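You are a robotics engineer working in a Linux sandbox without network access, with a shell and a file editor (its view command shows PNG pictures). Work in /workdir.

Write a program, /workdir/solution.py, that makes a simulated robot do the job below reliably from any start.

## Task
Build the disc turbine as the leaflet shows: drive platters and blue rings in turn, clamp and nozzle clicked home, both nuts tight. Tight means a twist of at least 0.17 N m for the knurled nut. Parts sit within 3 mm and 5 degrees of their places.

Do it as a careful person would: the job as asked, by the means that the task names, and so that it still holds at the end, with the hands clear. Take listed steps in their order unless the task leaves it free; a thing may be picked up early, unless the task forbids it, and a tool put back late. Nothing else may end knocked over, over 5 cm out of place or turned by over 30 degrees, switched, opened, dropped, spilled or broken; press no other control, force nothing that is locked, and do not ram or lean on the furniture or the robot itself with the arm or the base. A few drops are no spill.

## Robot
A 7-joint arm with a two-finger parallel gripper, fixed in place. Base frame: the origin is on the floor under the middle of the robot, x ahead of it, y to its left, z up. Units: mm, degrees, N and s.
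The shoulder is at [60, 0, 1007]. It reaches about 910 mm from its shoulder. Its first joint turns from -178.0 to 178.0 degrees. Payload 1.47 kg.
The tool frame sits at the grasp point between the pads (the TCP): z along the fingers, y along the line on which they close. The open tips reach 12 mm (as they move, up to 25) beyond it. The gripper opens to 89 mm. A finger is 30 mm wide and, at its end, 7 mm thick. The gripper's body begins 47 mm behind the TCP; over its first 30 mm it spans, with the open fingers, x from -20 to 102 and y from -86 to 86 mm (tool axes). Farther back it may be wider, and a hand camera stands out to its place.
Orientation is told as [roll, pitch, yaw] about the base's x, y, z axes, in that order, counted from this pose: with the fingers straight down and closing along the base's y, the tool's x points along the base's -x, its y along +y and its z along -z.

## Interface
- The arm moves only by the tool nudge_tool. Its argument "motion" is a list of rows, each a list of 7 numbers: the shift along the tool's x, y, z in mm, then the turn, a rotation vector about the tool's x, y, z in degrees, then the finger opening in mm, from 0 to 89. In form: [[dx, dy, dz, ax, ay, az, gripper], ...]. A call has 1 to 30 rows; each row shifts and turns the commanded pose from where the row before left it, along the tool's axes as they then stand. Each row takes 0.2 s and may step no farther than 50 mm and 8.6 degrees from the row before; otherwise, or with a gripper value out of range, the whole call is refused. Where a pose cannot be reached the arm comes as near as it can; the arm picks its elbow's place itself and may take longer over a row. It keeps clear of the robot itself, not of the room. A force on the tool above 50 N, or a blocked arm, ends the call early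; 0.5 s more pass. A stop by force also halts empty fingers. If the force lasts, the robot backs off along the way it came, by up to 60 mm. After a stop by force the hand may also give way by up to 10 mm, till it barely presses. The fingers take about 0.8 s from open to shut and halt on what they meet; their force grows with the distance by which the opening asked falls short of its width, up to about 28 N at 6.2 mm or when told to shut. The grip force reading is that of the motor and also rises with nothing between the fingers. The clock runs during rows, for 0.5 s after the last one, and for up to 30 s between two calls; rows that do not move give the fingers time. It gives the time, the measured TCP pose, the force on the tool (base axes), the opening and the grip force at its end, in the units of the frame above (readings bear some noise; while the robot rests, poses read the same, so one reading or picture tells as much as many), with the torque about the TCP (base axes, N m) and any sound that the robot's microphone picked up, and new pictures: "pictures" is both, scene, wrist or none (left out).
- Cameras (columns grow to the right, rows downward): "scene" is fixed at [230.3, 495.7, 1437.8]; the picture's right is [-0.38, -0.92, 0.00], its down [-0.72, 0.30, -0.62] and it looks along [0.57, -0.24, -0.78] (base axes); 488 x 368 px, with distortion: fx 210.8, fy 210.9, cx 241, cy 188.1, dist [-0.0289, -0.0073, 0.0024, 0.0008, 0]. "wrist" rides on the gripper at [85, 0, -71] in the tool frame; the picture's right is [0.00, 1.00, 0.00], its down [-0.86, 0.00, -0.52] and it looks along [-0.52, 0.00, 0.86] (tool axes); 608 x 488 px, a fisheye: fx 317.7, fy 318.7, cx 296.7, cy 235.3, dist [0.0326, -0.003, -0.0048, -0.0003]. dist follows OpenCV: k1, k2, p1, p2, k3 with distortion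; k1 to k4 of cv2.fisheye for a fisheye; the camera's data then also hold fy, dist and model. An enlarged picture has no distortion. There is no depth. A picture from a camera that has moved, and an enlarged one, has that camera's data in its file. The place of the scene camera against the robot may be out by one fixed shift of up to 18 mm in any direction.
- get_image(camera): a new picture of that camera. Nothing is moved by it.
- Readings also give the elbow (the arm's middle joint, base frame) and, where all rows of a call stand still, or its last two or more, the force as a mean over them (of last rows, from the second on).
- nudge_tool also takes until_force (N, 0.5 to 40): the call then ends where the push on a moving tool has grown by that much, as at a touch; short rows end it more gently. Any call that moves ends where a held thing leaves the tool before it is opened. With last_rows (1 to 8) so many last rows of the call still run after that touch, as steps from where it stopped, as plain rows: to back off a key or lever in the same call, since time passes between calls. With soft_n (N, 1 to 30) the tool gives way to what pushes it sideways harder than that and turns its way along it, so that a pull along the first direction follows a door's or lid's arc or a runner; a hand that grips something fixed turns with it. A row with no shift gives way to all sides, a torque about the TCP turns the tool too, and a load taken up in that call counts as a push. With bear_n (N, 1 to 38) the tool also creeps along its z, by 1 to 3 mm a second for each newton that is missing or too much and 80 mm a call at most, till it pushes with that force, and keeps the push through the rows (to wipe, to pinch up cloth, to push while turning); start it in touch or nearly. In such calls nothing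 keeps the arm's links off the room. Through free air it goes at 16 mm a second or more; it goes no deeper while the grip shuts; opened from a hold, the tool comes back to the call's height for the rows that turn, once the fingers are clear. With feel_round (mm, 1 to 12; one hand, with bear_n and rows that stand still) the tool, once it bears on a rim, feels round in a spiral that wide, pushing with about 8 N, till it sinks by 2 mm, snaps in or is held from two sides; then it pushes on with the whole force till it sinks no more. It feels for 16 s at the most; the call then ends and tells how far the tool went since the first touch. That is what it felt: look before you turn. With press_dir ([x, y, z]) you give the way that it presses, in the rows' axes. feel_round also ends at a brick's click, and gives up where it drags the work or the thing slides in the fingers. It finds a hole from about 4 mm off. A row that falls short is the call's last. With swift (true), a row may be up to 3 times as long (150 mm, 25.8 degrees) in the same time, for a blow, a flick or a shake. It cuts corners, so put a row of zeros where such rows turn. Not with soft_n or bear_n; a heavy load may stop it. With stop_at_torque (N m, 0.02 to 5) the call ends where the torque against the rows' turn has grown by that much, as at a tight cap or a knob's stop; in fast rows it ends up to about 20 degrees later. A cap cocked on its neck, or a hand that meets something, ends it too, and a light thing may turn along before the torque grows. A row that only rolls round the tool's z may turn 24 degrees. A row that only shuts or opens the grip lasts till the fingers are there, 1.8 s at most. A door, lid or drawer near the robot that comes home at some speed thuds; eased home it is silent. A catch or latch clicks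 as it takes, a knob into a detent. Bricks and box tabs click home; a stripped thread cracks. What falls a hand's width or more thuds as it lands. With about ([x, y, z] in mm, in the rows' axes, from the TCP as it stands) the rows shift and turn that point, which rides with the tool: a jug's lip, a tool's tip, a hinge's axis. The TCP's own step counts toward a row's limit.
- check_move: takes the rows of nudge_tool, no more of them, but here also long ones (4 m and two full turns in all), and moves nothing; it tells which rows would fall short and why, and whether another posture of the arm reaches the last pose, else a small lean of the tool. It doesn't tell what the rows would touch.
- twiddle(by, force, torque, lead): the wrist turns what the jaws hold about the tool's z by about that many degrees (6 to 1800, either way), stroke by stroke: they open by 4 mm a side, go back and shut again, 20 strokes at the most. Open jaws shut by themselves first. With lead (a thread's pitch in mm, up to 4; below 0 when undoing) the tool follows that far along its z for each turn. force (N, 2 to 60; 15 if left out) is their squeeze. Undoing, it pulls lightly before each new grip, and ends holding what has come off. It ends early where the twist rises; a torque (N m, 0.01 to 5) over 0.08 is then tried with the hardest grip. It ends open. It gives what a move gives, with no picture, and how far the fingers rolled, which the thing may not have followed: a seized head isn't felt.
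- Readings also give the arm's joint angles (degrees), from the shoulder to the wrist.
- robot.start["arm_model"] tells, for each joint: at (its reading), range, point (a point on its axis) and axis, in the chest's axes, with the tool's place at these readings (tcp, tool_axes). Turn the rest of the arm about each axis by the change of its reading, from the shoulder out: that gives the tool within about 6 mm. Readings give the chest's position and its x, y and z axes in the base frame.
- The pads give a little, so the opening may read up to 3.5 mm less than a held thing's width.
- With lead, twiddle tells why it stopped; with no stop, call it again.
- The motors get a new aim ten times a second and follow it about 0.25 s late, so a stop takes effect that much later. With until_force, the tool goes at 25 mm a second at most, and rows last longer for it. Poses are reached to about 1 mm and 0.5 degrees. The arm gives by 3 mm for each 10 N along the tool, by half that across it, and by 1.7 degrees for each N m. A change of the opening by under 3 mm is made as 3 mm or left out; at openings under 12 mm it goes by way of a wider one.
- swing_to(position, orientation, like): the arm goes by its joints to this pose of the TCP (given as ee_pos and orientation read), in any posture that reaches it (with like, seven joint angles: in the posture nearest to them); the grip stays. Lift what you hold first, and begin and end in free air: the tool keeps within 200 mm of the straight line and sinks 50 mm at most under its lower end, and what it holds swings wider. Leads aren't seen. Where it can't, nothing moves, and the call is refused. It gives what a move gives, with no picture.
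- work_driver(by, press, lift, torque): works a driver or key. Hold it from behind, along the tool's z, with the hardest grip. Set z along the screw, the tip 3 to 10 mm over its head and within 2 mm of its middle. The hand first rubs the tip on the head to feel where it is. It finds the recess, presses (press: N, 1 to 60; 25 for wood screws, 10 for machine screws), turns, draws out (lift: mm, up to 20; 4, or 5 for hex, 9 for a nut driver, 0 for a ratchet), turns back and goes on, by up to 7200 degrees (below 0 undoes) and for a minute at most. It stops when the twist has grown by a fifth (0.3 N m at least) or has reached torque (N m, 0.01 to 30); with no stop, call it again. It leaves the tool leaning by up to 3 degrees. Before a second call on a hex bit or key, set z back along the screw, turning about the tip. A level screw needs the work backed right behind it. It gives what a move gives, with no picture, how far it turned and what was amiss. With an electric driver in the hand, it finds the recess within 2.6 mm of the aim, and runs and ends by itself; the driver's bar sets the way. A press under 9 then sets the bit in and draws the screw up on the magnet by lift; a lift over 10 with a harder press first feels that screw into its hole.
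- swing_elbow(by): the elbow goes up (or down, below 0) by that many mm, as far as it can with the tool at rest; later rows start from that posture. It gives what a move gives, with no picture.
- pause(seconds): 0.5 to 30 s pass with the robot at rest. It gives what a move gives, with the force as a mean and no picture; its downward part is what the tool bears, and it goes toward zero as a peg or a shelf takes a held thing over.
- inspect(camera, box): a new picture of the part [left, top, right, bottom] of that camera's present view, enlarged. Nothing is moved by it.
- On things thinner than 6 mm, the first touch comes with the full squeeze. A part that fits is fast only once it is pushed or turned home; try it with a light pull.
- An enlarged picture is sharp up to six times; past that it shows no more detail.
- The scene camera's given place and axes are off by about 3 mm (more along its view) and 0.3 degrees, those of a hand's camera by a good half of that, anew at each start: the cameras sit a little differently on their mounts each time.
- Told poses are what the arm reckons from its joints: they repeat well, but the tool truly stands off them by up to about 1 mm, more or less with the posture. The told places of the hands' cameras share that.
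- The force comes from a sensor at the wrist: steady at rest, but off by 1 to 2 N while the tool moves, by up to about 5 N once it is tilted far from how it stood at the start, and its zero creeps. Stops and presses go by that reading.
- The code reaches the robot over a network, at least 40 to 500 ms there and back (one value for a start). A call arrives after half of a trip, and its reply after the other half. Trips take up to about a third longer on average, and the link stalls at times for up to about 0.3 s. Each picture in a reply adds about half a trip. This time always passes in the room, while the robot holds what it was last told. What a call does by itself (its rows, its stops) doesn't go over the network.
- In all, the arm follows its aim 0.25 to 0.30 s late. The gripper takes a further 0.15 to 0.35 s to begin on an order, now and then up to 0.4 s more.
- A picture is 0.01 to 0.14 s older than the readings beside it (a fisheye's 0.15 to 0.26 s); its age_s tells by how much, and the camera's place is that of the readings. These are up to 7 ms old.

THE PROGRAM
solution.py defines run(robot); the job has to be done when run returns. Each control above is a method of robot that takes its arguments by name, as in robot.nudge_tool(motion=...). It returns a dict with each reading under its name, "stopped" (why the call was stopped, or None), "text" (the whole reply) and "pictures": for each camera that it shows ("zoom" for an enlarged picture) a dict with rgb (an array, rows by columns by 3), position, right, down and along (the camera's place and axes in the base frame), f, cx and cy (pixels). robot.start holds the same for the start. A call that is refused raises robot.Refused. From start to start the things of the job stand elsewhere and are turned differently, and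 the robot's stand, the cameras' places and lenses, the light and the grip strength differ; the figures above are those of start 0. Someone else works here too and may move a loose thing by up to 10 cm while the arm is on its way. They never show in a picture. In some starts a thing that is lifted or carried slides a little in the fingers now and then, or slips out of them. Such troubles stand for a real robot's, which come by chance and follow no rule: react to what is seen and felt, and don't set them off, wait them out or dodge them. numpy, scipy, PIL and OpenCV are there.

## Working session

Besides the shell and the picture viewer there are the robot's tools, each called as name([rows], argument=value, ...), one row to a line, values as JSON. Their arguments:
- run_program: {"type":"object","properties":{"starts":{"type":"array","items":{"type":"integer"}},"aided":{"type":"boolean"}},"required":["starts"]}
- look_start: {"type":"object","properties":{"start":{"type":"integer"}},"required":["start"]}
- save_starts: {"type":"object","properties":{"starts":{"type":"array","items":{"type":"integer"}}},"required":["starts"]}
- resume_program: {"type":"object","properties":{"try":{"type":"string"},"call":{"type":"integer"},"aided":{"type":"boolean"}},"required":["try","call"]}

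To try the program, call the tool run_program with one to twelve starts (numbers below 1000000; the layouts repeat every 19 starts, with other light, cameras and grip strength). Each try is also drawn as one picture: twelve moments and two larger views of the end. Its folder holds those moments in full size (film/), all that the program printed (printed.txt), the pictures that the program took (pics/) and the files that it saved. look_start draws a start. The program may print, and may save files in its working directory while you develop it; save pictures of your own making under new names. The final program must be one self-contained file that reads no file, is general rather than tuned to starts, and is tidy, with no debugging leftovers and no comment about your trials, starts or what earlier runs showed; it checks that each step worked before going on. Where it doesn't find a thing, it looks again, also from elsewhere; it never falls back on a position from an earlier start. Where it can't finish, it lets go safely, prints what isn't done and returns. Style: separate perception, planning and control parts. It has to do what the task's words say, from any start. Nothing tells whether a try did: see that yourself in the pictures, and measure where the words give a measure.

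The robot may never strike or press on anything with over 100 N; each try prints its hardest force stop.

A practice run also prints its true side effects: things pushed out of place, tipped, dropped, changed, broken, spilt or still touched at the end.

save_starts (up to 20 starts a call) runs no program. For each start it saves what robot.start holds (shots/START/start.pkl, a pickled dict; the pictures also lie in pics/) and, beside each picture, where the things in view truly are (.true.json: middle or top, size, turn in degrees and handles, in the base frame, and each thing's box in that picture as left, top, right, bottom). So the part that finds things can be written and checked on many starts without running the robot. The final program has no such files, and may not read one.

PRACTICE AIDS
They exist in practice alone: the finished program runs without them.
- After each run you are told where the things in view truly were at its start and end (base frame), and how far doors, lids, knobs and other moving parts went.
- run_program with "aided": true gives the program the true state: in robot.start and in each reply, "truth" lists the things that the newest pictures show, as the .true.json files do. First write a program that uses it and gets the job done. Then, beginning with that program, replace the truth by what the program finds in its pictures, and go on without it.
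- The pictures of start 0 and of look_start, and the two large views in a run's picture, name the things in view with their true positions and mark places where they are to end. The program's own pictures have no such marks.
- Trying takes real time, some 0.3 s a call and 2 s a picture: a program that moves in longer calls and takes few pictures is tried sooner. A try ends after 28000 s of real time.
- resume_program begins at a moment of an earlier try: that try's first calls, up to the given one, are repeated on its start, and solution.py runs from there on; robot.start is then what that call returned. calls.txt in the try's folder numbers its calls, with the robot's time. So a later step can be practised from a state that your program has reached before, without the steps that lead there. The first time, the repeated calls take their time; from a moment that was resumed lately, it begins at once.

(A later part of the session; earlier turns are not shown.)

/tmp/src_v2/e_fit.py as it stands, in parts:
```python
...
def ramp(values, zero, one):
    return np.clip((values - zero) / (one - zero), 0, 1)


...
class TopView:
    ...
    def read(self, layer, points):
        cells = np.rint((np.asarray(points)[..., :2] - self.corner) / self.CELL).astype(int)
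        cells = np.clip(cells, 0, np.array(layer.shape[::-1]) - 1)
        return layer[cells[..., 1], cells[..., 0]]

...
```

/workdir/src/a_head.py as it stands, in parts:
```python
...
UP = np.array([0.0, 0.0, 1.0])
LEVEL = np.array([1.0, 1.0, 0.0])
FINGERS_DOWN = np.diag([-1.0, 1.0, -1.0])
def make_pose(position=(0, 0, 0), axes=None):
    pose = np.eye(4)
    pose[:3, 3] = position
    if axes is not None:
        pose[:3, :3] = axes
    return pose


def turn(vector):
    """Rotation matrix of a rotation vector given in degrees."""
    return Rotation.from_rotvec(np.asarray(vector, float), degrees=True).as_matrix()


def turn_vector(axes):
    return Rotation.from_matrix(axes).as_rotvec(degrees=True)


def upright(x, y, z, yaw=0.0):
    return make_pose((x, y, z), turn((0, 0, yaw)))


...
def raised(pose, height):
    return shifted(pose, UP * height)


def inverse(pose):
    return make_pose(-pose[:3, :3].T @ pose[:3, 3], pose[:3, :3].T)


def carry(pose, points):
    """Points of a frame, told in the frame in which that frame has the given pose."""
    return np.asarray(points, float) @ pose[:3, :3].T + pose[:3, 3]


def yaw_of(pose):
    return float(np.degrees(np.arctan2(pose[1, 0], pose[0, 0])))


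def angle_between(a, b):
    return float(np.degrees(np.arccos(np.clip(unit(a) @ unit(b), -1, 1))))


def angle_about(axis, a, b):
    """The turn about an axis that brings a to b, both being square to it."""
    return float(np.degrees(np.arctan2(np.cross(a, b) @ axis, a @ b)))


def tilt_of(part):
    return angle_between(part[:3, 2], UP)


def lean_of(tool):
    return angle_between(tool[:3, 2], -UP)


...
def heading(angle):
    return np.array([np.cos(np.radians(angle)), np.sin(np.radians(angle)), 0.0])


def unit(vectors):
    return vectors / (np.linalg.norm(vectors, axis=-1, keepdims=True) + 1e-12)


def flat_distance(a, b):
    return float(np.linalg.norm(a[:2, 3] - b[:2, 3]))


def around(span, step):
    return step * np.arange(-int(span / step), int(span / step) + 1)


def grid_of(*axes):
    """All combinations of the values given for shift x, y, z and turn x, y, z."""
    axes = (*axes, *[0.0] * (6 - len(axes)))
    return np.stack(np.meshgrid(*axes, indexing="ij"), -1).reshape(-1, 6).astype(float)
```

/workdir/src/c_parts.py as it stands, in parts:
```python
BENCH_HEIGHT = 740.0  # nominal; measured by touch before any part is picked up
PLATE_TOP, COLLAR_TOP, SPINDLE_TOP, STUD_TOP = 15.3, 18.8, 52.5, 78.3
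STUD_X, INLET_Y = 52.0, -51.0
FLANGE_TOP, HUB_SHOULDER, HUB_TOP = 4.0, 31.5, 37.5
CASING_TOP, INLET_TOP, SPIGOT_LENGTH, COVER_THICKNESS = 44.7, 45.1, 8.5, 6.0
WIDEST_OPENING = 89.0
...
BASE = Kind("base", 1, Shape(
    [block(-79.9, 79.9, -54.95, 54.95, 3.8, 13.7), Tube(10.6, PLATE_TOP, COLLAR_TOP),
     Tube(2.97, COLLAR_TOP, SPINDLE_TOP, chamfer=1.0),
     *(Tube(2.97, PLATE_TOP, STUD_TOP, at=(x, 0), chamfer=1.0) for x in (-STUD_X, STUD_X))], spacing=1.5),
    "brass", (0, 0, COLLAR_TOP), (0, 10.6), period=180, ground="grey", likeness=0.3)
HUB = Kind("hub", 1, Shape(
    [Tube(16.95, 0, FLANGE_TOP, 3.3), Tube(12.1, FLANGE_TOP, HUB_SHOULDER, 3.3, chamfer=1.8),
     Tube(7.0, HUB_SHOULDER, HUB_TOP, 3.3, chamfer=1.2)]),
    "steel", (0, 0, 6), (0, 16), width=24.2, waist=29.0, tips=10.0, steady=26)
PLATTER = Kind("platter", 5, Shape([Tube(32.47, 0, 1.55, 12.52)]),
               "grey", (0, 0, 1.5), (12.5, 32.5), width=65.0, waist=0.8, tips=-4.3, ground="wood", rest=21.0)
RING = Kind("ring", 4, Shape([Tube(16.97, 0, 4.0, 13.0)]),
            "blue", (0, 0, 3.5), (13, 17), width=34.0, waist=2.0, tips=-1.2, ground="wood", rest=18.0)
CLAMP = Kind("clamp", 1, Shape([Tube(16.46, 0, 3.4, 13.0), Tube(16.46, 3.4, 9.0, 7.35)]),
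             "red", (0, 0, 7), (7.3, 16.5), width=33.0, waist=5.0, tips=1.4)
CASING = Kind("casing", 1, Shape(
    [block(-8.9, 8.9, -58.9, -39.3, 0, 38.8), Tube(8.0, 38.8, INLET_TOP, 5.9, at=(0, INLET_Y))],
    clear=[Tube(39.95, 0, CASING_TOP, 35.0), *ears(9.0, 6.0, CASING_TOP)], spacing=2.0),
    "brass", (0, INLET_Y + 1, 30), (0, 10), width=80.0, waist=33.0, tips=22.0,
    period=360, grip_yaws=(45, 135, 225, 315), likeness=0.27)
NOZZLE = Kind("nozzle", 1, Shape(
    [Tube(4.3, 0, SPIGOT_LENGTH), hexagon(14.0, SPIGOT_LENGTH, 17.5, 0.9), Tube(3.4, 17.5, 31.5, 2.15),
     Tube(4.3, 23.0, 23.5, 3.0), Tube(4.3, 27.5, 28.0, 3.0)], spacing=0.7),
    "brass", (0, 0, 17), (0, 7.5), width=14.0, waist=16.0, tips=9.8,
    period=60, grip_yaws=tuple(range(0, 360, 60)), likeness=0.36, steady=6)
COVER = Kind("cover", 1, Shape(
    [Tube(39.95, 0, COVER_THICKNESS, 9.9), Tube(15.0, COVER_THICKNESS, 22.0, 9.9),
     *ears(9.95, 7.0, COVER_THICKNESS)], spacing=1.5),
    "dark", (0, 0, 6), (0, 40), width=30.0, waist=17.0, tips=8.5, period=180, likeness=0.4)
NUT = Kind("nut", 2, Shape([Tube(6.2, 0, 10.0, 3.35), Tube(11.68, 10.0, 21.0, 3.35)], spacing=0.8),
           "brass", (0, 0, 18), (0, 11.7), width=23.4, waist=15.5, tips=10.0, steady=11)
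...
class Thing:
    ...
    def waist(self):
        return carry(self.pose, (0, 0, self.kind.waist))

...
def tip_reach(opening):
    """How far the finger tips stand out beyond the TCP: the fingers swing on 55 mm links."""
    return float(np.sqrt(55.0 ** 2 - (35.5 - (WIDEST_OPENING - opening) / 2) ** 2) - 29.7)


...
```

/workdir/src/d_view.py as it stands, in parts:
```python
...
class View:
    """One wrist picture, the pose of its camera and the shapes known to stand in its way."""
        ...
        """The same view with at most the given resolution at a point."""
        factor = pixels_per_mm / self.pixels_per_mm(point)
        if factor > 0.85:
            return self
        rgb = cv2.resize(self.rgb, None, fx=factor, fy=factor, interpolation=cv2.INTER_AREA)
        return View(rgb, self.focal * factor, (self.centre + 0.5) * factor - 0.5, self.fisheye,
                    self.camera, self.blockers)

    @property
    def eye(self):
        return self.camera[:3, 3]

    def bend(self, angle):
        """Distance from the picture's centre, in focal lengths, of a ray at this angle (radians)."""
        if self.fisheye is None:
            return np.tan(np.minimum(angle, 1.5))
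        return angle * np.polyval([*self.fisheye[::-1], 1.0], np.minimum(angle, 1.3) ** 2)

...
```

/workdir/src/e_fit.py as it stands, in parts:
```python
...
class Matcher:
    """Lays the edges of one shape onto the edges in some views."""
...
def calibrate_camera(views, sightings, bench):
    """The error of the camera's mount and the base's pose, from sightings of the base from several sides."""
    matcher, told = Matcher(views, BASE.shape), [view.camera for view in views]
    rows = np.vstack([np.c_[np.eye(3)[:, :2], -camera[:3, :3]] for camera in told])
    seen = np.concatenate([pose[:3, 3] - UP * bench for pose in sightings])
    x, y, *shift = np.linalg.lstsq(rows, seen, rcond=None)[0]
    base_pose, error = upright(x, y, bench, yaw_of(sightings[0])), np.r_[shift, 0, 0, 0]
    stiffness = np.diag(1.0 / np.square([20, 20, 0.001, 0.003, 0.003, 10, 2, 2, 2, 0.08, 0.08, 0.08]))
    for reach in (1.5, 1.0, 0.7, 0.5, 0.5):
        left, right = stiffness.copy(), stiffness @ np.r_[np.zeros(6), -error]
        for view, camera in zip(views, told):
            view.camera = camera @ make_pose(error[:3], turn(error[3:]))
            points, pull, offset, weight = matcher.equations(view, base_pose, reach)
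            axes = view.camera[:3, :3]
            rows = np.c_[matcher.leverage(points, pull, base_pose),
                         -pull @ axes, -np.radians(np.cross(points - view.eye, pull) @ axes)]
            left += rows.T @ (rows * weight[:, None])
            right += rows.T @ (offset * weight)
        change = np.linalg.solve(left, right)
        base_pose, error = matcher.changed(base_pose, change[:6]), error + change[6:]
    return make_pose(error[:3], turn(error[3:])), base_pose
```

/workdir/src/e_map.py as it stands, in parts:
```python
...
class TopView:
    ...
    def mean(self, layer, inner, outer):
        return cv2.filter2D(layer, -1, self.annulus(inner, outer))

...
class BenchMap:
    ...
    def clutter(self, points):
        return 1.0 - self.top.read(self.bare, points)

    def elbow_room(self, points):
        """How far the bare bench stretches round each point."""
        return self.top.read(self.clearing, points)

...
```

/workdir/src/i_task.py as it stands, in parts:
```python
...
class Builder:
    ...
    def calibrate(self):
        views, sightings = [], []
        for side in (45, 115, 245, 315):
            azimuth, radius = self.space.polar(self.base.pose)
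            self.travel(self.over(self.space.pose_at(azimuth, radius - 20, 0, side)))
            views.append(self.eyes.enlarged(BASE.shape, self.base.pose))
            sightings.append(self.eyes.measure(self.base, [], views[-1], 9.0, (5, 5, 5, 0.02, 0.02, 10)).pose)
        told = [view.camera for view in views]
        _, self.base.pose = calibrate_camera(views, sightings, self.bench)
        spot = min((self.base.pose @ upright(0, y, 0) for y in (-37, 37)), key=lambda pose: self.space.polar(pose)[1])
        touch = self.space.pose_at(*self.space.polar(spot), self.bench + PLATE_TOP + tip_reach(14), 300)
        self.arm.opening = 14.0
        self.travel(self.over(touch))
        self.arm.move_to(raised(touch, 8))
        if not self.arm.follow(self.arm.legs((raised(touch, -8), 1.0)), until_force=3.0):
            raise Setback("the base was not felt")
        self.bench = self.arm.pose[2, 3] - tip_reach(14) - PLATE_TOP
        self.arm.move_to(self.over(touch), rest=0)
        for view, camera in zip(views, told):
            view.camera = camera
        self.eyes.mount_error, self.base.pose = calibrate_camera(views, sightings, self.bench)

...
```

```bash
cd /workdir && cat > src/g_plan.py <<'EOF'
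# ======================================================================================
# Planning
# ======================================================================================

TRAVEL_HEIGHT = BENCH_HEIGHT + 140  # of the TCP; any held part then passes over the studs
LEANS = np.arange(-30, 61, 5)
AWKWARD = 45.0  # cost from which a pose of the hand is too close to something, or to a limit of the arm


@dataclass(frozen=True)
class Step:
    """One part of the leaflet; its seat is told in the frame of the part that takes it."""
    name: str
    kind: Kind
    onto: Kind
    seat: tuple
    entry: float            # height of the part's underside at which it meets its pin or socket
    fastening: str = ""
    landing: float = 0.0    # how far short of its seat it rests until it is fastened

    @property
    def depth(self):
        return self.entry - self.seat[2]


def assembly_steps():
    steps, stack = [Step("hub", HUB, BASE, (0, 0, COLLAR_TOP), SPINDLE_TOP)], FLANGE_TOP
    for layer in range(PLATTER.count + RING.count):
        kind = RING if layer % 2 else PLATTER
        steps.append(Step(f"{kind.name} {layer // 2 + 1}", kind, HUB, (0, 0, stack), HUB_SHOULDER))
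        stack += kind.shape.height + 0.05
    rim = PLATE_TOP + CASING_TOP
    return steps + [
        Step("clamp", CLAMP, HUB, (0, 0, stack + 0.5), HUB_TOP - 3.4, "click", 2.0),
        Step("casing", CASING, BASE, (0, 0, PLATE_TOP), STUD_TOP),
        Step("nozzle", NOZZLE, CASING, (0, INLET_Y, INLET_TOP - SPIGOT_LENGTH - 0.5), INLET_TOP, "click", 5.0),
        Step("cover", COVER, BASE, (0, 0, rim), STUD_TOP),
        Step("nut 1", NUT, BASE, (-STUD_X, 0, rim + COVER_THICKNESS), STUD_TOP, "thread", 6.0),
        Step("nut 2", NUT, BASE, (STUD_X, 0, rim + COVER_THICKNESS), STUD_TOP, "thread", 6.0)]


class Layout:
    """What stands where."""

    def __init__(self):
        self.bench, self.bench_map, self.base = BENCH_HEIGHT, None, None
        self.loose, self.fitted = [], []  # fitted parts are told in the frame of the turbine's base
        self.homes = np.zeros((0, 3))     # where the parts stood at first

    def things(self):
        fitted = [Thing(thing.kind, self.base.pose @ thing.pose, 1.0) for thing in self.fitted]
        return [self.base, *fitted, *self.loose]

    def seat_of(self, step):
        frame = next((thing.pose for thing in self.fitted if thing.kind is step.onto), np.eye(4))
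        return self.base.pose @ upright(*frame[:3, 3], yaw_of(frame)) @ make_pose(step.seat)

    def add_fitted(self, thing):
        self.fitted.append(Thing(thing.kind, inverse(self.base.pose) @ thing.pose))

    def floor_under(self, thing):
        """Height of what a part lies on; the pegs on which platters and rings wait leave room below them."""
        lowest = thing.points[:, 2].min()
        return self.bench if thing.kind.rest and abs(lowest - self.bench - thing.kind.rest) < 1.8 else lowest


def hand_axes(yaw, lean=0.0):
    """Fingers down, leaning about the line on which they close; a positive lean lifts the camera."""
    return turn((0, 0, yaw)) @ FINGERS_DOWN @ turn((0, lean, 0))


def hand_yaw(tool):
    return float(np.degrees(np.arctan2(-tool[0, 1], tool[1, 1])))


def slant_of(hold):
    """The lean of the hand at which a part with this pose in the tool frame is upright."""
    return float(np.degrees(np.arctan2(hold[0, 2], -hold[2, 2])))


def over(tool):
    return raised(tool, TRAVEL_HEIGHT - tool[2, 3])


def eased(count):
    """Shares of a way at which its steps end, for a gentle start and stop."""
    speed = np.minimum(np.minimum(np.arange(1, count + 1), np.arange(count, 0, -1)), 3)
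    return np.cumsum(speed) / speed.sum()


def straight(start, goal, stride, gentle=False):
    """Poses on a straight line, up to its end."""
    gap = inverse(start) @ goal
    count = int(max(np.linalg.norm(gap[:3, 3]) / stride, np.linalg.norm(turn_vector(gap[:3, :3])) / 8.0)) + 1
    shares = eased(count + 2) if gentle else np.arange(1, count + 1) / count
    return [between(start, goal, share) for share in shares]


class Workspace:
    """Where the hand can go. Its side is its turn from having the camera towards the shoulder."""

    def __init__(self, start):
        points, axes = (np.array(start["arm_model"][key], float) for key in ("point", "axis"))
        self.shoulder = np.array(start["chest position"]) + points[1] @ np.array(start["chest axes"])
        self.upper_arm, self.forearm = np.linalg.norm(points[[3, 5]] - points[[1, 3]], axis=1)
        self.crank = np.radians(angle_between(points[5] - points[3], axes[4]))
        hand = np.array(start["arm_model"]["tcp"]) - points[5]
        self.hand_length, self.wrist_offset = hand @ axes[6], np.linalg.norm(np.cross(hand, axes[6]))

    def polar(self, pose):
        x, y = pose[:2, 3] - self.shoulder[:2]
        return float(np.degrees(np.arctan2(y, x))), float(np.hypot(x, y))

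    def side_of(self, tool):
        return (self.polar(tool)[0] - hand_yaw(tool)) % 360

    def pose_at(self, azimuth, radius, height, side, lean=0.0):
        position = self.shoulder * LEVEL + radius * heading(azimuth) + UP * height
        return make_pose(position, hand_axes(azimuth - side, lean))

    def posture(self, tool):
        """By how many mm the arm, elbow up, could stretch further, and the angles of its three wrist joints."""
        fingers, forearm = tool[:3, 2], heading(self.polar(tool)[0]) - 0.5 * UP
        for _ in range(3):
            offset = self.wrist_offset * unit(forearm - fingers * (forearm @ fingers))
            wrist = tool[:3, 3] - self.hand_length * fingers - offset - self.shoulder
            distance, outwards = np.linalg.norm(wrist), unit(wrist * LEVEL)
            cosine = (self.forearm ** 2 + distance ** 2 - self.upper_arm ** 2) / (2 * self.forearm * distance)
            pitch = np.arcsin(wrist[2] / distance) - np.arccos(min(cosine, 1)) - self.crank
            forearm = np.cos(pitch) * outwards + np.sin(pitch) * UP
        hinge = np.cross(forearm, fingers)
        return (self.upper_arm + self.forearm - distance, angle_about(forearm, np.cross(UP, outwards), hinge),
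                angle_between(forearm, fingers), angle_about(fingers, hinge, -tool[:3, 1]))

    def arc(self, start, goal, stride):
        """Poses on an arc round the shoulder, on which the wrist does not run into its end stop."""
        def values(tool):
            lean = turn_vector(hand_axes(hand_yaw(tool)).T @ tool[:3, :3])
            return np.array([*self.polar(tool), tool[2, 3], self.side_of(tool), *lean])

        first, last = values(start), values(goal)
        change = last - first
        length = np.linalg.norm([np.radians(change[0]) * max(first[1], last[1]), *change[1:3]])
        angle = abs(change[0] - change[3]) + np.linalg.norm(change[4:])
        shares = eased(int(max(length / stride, angle / 8.0)) + 3)
        return [self.pose_at(*row[:4]) @ make_pose(axes=turn(row[4:])) for row in first + np.outer(shares, change)]

    def route(self, start, goal, stride):
        """The way to a pose; a hand that leans far is set upright for it."""
        def righted(tool):
            azimuth, radius = self.polar(tool)
            return self.pose_at(azimuth, min(radius, 640), tool[2, 3], np.clip(self.side_of(tool), 30, 330))

        turning = np.linalg.norm(turn_vector(start[:3, :3].T @ goal[:3, :3])) > 30 or flat_distance(start, goal) > 60
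        stops = [start, *(righted(tool) for tool in (start, goal) if turning and lean_of(tool) > 22), goal]
        return [pose for a, b in zip(stops, stops[1:]) for pose in self.arc(a, b, stride)]


@lru_cache(maxsize=None)
def hand_outline(opening):
    """Points on the outside of the fingers, and on the gripper, its camera and the wrist, in the tool frame."""
    tip = tip_reach(opening)

    def cloud(x, y, z):
        half = grid_of(x, y, z)[:, :3]
        return np.vstack([half, half * (1, -1, 1)])

    fingers = cloud(around(15, 5), opening / 2 + np.array([0, 4.5, 9]), tip - np.arange(5, 49, 6))
    links = cloud(around(18, 6), opening / 2 + np.arange(0, 43, 6), [tip - 52, tip - 65])
    body = cloud(np.arange(-20, 21, 8), np.arange(0, 50, 8), [-47])
    camera = cloud(np.arange(24, 105, 8), np.arange(0, 25, 8), [-48, -75])
    wrist = cloud([-42, 42], [0, 15, 30], np.arange(-240, -70, 20))
    return fingers, np.vstack([links, body, camera, wrist])


def opening_for(kind):
    return min(kind.width + 12, WIDEST_OPENING)


@dataclass
class Grasp:
    tool: np.ndarray   # where the hand takes the part
    cost: float


class Planner:
    """Chooses how the hand stands when it looks at a part, takes it, fits it or puts it down."""
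    PAD = grid_of(around(14, 1), 0, np.arange(0.5, 20, 0.25))[:, :3]  # across a finger, and back from its tip

    def __init__(self, space, layout):
        self.space, self.layout = space, layout

    def rating(self, opening):
        """A function that tells how awkward a pose of the hand is among the things as they now stand."""
        tree = cKDTree(np.vstack([carry(thing.pose, thing.kind.shape.skin) for thing in self.layout.things()]))
        bench_map = self.layout.bench_map

        def crowding(tool):
            fingers, body = (carry(tool, points) for points in hand_outline(round(opening)))
            gaps = np.array([tree.query(points, distance_upper_bound=20)[0].min() - margin
                             for points, margin in ((fingers, 0), (body, 4))])
            heights, overhang = body[:, 2] - self.layout.bench, bench_map.overhang(body)
            return (np.sum(100 * ramp(gaps, 4, 0) + 4 * ramp(gaps, 14, 4))
                    + 100 * ramp(heights.min(), 12, 4) + 25 * (bench_map.clutter(body) * ramp(heights, 52, 30)).max()
                    + 100 * ramp(overhang - np.maximum(0.5 * heights - 20, 0), 0, 20).max() + 0.1 * overhang.max())

        def strain(tool):
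            spare, twist, bend, roll = np.array([self.space.posture(pose) for pose in (tool, over(tool))]).T
            play, near = 180 - np.abs(roll).max(), self.space.polar(tool)[1] < 400
            wound = abs(roll[0] + 180 - self.space.side_of(tool)) > 120
            return (100 * ramp(spare.min(), 8, -10) + 6 * ramp(spare.min(), 20, 8)
                    + 100 * (ramp(play, 29, 10) + wound) + ((play - (90 if near else 60)) / 70) ** 2
                    + lean_of(tool) * (0.25 + 2 * ramp(bend.min(), 25, 12) + 2 * ramp(np.abs(twist).max(), 95, 120)))

        return lambda tool: crowding(tool) + strain(tool)

    def viewpoints(self, point):
        """Two poses from which the camera sees a point from different sides."""
        (azimuth, radius), cost = self.space.polar(make_pose(point)), self.rating(WIDEST_OPENING)
        return [min((self.space.pose_at(azimuth, reach, TRAVEL_HEIGHT + 20, side) for reach in range(280, 661, 20)),
                    key=lambda tool: cost(tool) + 0.1 * abs(self.space.polar(tool)[1] - radius))
                for side in (65, 295)]

    def closing_lines(self, thing):
        """Directions, square to a part's axis and nearly level, in which the fingers may close on it."""
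        axis = thing.pose[:3, 2]
        if thing.kind.grip_yaws and (thing.kind is not NOZZLE or tilt_of(thing.pose) < 30):
            return [thing.pose[:3, :3] @ heading(yaw + 90) for yaw in thing.kind.grip_yaws]
        level = unit(np.cross(axis + 1e-6 * heading(self.space.polar(thing.pose)[0]), UP))
        lines = [turn(axis * angle) @ level for angle in np.arange(0, 360, 7.5)]
        return [line for line in lines if abs(line[2]) < 0.3]

    def bite(self, thing, axes, lowest):
        """The pose in which the pads cover a part's waist best, and the area by which they do."""
        kind, axis = thing.kind, thing.pose[:3, 2]
        corners = np.stack([(self.PAD * (-1, 0, 1) + (x, 0, 0)) @ axes.T for x in (-16, 16)])
        allowed = thing.waist[2] + corners[..., 2] - abs(axes[2, 1]) * (kind.width / 2 + 7) >= lowest
        if axes[:, 2] @ axis < -0.2:
            allowed &= corners @ axis >= (kind.tips - kind.waist if tilt_of(thing.pose) < 55 else -17)
        area = (16 - np.abs(self.PAD[:, 0])) * self.PAD[:, 2] * allowed.all(0)
        across, _, back = self.PAD[area.argmax()]
        return make_pose(thing.waist - axes @ (across, 0, tip_reach(kind.width) - back), axes), area.max()

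    def grasps(self, thing, floor):
        """Ways to take a part, the best first. A thin part that lies flat is pinched with the fingers' corners."""
        cost, top = self.rating(opening_for(thing.kind)), thing.points[:, 2].max()
        fingers = hand_outline(round(opening_for(thing.kind)))[0]

        def grasp(line, lean):
            down = unit(line * line[2] - UP)
            axes = np.column_stack([np.cross(line, down), line, down]) @ turn((0, lean, 0))
            tool, area = self.bite(thing, axes, min(floor + 0.7, top - 3.5))
            slant = slant_of(inverse(tool) @ thing.pose)
            left_over = abs(slant - np.clip(slant, LEANS[0], LEANS[-1]))
            return Grasp(tool, cost(tool) + 5 * self.layout.bench_map.clutter(carry(tool, fingers)).mean()
                         + 30 / (area + 0.1) + 60 * (top - floor < 3) * ramp(abs(lean), 25, 10)
                         + 0.3 * abs(slant) + left_over + 30 * ramp(left_over, 0, thing.kind.steady))

        lines = self.closing_lines(thing)
        found = [grasp(line, 0) for line in lines]
        if tilt_of(thing.pose) > 3 or min(option.cost for option in found) > 14:
            found += [grasp(line, lean) for line in lines for lean in LEANS if lean]
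        return sorted(found, key=lambda option: option.cost)

    def fitting(self, kind, hold, seat, side, cost=None):
        """The best of the turns that a held part may have on its seat, as a pose, and its cost."""
        cost = cost or self.rating(opening_for(kind))

        def total(yaw):
            tool = seat @ upright(0, 0, 0, yaw) @ inverse(hold)
            new_side, extra = self.space.side_of(tool), 20 * bool(kind.period and yaw % min(kind.period, 180))
            if kind is CASING:  # its inlet has to stay within easy reach
                extra += 10 * ramp(self.space.polar(tool @ hold @ upright(0, INLET_Y, 0))[1], 620, 700)
            if kind in (CLAMP, NOZZLE):  # under a push the arm gives outwards: the pads should face that way
                extra += 6 * np.cos(np.radians(new_side)) ** 2
            return cost(tool) + abs(new_side - side) / 100 + extra

        least, yaw = min((total(yaw), yaw) for yaw in range(0, 360, 180 if kind.period > 90 else 10))
        return upright(0, 0, 0, yaw), least

    def best_grasp(self, thing, seat, side):
        """The pose of the hand that suits both the place where a part lies and its seat."""
        cost = self.rating(opening_for(thing.kind))

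        def total(grasp):
            grasp_side = self.space.side_of(grasp.tool)
            hold = inverse(grasp.tool) @ thing.pose
            hidden = 2 * abs(hold[0, 0]) if thing.kind is COVER else 1.5 * hold[0, 1] if thing.kind is CASING else 0
            return (grasp.cost + hidden + abs(grasp_side - side) / 100
                    + min(self.fitting(thing.kind, hold, seat, grasp_side, cost)[1], 2 * AWKWARD))

        return min(self.grasps(thing, self.layout.floor_under(thing))[:24], key=total).tool

    def resting_place(self, kind, hold, start):
        """The pose of the hand that puts a held part on bare bench, as nearly upright as can be."""
        homes, cost = self.layout.homes, self.rating(opening_for(kind))
        spots = np.vstack([(share * homes[:, None] + (1 - share) * homes).reshape(-1, 3) for share in (0.1, 0.3, 0.45)])
        radius = np.linalg.norm((spots - self.space.shoulder)[:, :2], axis=1)
        gaps = [np.linalg.norm((spots - thing.waist)[:, :2], axis=1) - thing.kind.shape.radius
                for thing in self.layout.things()]
        merit = np.min([self.layout.bench_map.elbow_room(spots), *gaps], 0) - 0.2 * np.abs(radius - 500)
        options = []
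        for spot in spots[np.argsort(-merit)[:30:3]]:
            for side in range(30, 331, 15):
                lean = np.clip(slant_of(hold), LEANS[0], LEANS[-1])
                tool = self.space.pose_at(*self.space.polar(make_pose(spot)), 0, side, lean)
                tips = [(x, 0, tip_reach(kind.width)) for x in (-15, 15)]
                lowest = carry(tool, np.vstack([tips, carry(hold, kind.shape.points)]))[:, 2].min()
                options.append(raised(tool, self.layout.bench - lowest))
        return min(options, key=lambda tool: cost(tool) + flat_distance(tool, start) / 200)

    def stroke(self, tool, back, forth):
        """The longest run of turns about the hand's axis, within the limits, that keeps it clear."""
        cost, runs = self.rating(opening_for(NUT)), [[]]
        angles = np.arange(back, forth + 1, 5.0)
        costs = [cost(tool @ upright(0, 0, 0, angle)) for angle in angles]
        for angle, value in zip(angles, costs):
            if value < min(costs) + 15:
                runs[-1].append(angle)
            else:
                runs.append([])
        best = max(runs, key=lambda run: len(run) + 100 * any(abs(angle) <= 5 for angle in run))
        return best[0], best[-1]


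EOF
cat > src/h_arm.py <<'EOF'
# ======================================================================================
# Control
# ======================================================================================

class Setback(Exception):
    """Something did not go as planned, and may be tried again."""


class Defeat(Exception):
    """The job cannot be finished."""


class Arm:
    """Moves the hand and keeps its latest readings. Its aim is the pose that was last commanded."""

    def __init__(self, robot, space):
        self.robot, self.space, self.reply = robot, space, robot.start
        self.aim, self.opening, self.sounds = self.pose, WIDEST_OPENING, ""

    @property
    def pose(self):
        axes = Rotation.from_euler("xyz", self.reply["orientation"], degrees=True).as_matrix() @ FINGERS_DOWN
        return make_pose(self.reply["ee_pos"], axes)

    @property
    def side(self):
        return self.space.side_of(self.aim)

    @property
    def width(self):
        return float(np.clip(self.reply["width"], 0, WIDEST_OPENING))

    @property
    def force(self):
        return np.array(self.reply.get("mean force", self.reply["wrist_force"]), float)

    @property
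    def joints(self):
        return self.reply["joint angles"]

    def holds(self, kind):
        return abs(self.width - kind.width) < 4 and "left the tool" not in str(self.reply["stopped"])

    def call(self, control, **arguments):
        try:
            self.reply = control(**arguments)
        except self.robot.Refused as refusal:
            raise Setback(refusal) from None
        self.sounds += f" {self.reply.get('heard', '')}"

    def follow(self, poses, openings=None, **options):
        """Runs through the poses; gives the reason for stopping early, or an empty text."""
        openings = openings or [self.opening] * len(poses)
        for first in range(0, len(poses), 30):
            way = [self.aim, *poses[first:first + 30]]
            steps = [inverse(a) @ b for a, b in zip(way, way[1:])]
            rows = [[*step[:3, 3], *turn_vector(step[:3, :3]), opening] for step, opening in zip(steps, openings[first:])]
            self.call(self.robot.nudge_tool, motion=np.round(rows, 5).tolist(), **options)
            self.aim, self.opening = way[-1], rows[-1][-1]
            reason = self.reply["stopped"] or next((key for key in self.reply if key.startswith("out of reach")), "")
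            if reason:
                self.aim = nearest_on(way, self.pose) if "row's line" in reason else self.pose
                return reason
        return ""

    def run(self, poses, rest=2):
        """Runs through free air, and stands still for some rows so that pictures are sharp."""
        reason = self.follow(poses + poses[-1:] * rest)
        if reason:
            raise Setback(reason)
        self.aim = between(self.aim, self.pose, 0.2)

    def rise(self, rest=0):
        self.run(straight(self.aim, over(self.aim), 25, gentle=True), rest)

    def travel(self, goal, stride=45):
        self.run(self.space.route(self.aim, goal, stride))

    def probe(self, *legs, force=6.0):
        """Feels its way along straight legs, each given as its end and its stride; tells whether it touched."""
        poses = [self.aim]
        for goal, stride in legs:
            poses += straight(poses[-1], goal, stride)
        spare = (len(poses) - 1) % 30  # a longer way is split early, where nothing is touched yet
        reason = (self.follow(poses[1:1 + spare], until_force=force)
                  or self.follow(poses[1 + spare:], until_force=force))
        if reason and "force" not in reason:
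            raise Setback(reason)
        return bool(reason)

    def lower(self, goal, *legs, force=6.0):
        """Comes straight down towards a pose, by legs that end at heights over it; gives the height reached."""
        above = raised(goal, self.aim[2, 3] - goal[2, 3])
        legs = [(raised(goal, height), stride) for height, stride in legs if goal[2, 3] + height < above[2, 3]]
        self.probe((above, 4.9), *legs, force=force)
        return self.pose[2, 3] - goal[2, 3]

    def ease_off(self):
        """Takes the load off whatever the hand presses on."""
        if np.linalg.norm(self.aim[:3, 3] - self.pose[:3, 3]) > 1.5:
            self.follow(straight(self.aim, self.pose, 4.0))

    def grip(self, opening):
        self.follow([self.aim], [float(opening)])

    def swing_to(self, goal):
        """Goes to an upright pose in free air, with the elbow up."""
        orientation = Rotation.from_matrix(goal[:3, :3] @ FINGERS_DOWN).as_euler("xyz", degrees=True)
        like = [self.space.polar(goal)[0], 0, 0, 110, 0, 70, self.space.side_of(goal) - 180]
        self.call(self.robot.swing_to, position=goal[:3, 3].tolist(), orientation=orientation.tolist(), like=like)
        self.aim = self.pose

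    def unwind(self, limit):
        """Brings the elbow back up if the arm has twisted by more than the limit."""
        if max(abs(self.joints[2]), abs(self.joints[4]) - lean_of(self.aim) * 1.5) > limit or self.joints[5] < 0:
            home = self.space.pose_at(self.space.polar(self.aim)[0], 490, TRAVEL_HEIGHT + 100, np.clip(self.side, 90, 270))
            self.follow(self.space.route(self.aim, home, 30))
            self.swing_to(home)


EOF
python3 - <<'E'
p='/workdir/src/a_head.py'; s=open(p).read()
s=s.replace('''def carry(pose, points):''','''def between(start, end, share):
    rotation = turn(share * turn_vector(end[:3, :3] @ start[:3, :3].T))
    return make_pose(start[:3, 3] + share * (end[:3, 3] - start[:3, 3]), rotation @ start[:3, :3])


def nearest_on(way, pose):
    """The pose on the straight lines through some poses that lies nearest to another one."""
    def foot(start, end):
        line = end[:3, 3] - start[:3, 3]
        return between(start, end, np.clip((pose[:3, 3] - start[:3, 3]) @ line / (line @ line + 1e-9), 0, 1))

    return min(map(foot, way, way[1:]), key=lambda other: np.linalg.norm(other[:3, 3] - pose[:3, 3]))


def carry(pose, points):''')
open(p,'w').write(s)
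p='/workdir/src/d_view.py'; s=open(p).read()
s=s.replace('''    @property
    def eye(self):''','''    def corrected(self, mount_error):
        return View(self.rgb, self.focal, self.centre, self.fisheye, self.camera @ mount_error, self.blockers)

    @property
    def eye(self):''')
open(p,'w').write(s)
p='/workdir/src/e_fit.py'; s=open(p).read()
s=s.replace('''    matcher, told = Matcher(views, BASE.shape), [view.camera for view in views]
    rows = np.vstack([np.c_[np.eye(3)[:, :2], -camera[:3, :3]] for camera in told])''','''    told = [view.camera for view in views]
    matcher = Matcher([view.corrected(np.eye(4)) for view in views], BASE.shape)
    rows = np.vstack([np.c_[np.eye(3)[:, :2], -camera[:3, :3]] for camera in told])''').replace("for view, camera in zip(views, told):","for view, camera in zip(matcher.views, told):")
open(p,'w').write(s)
E
```

```text
(no output)
```

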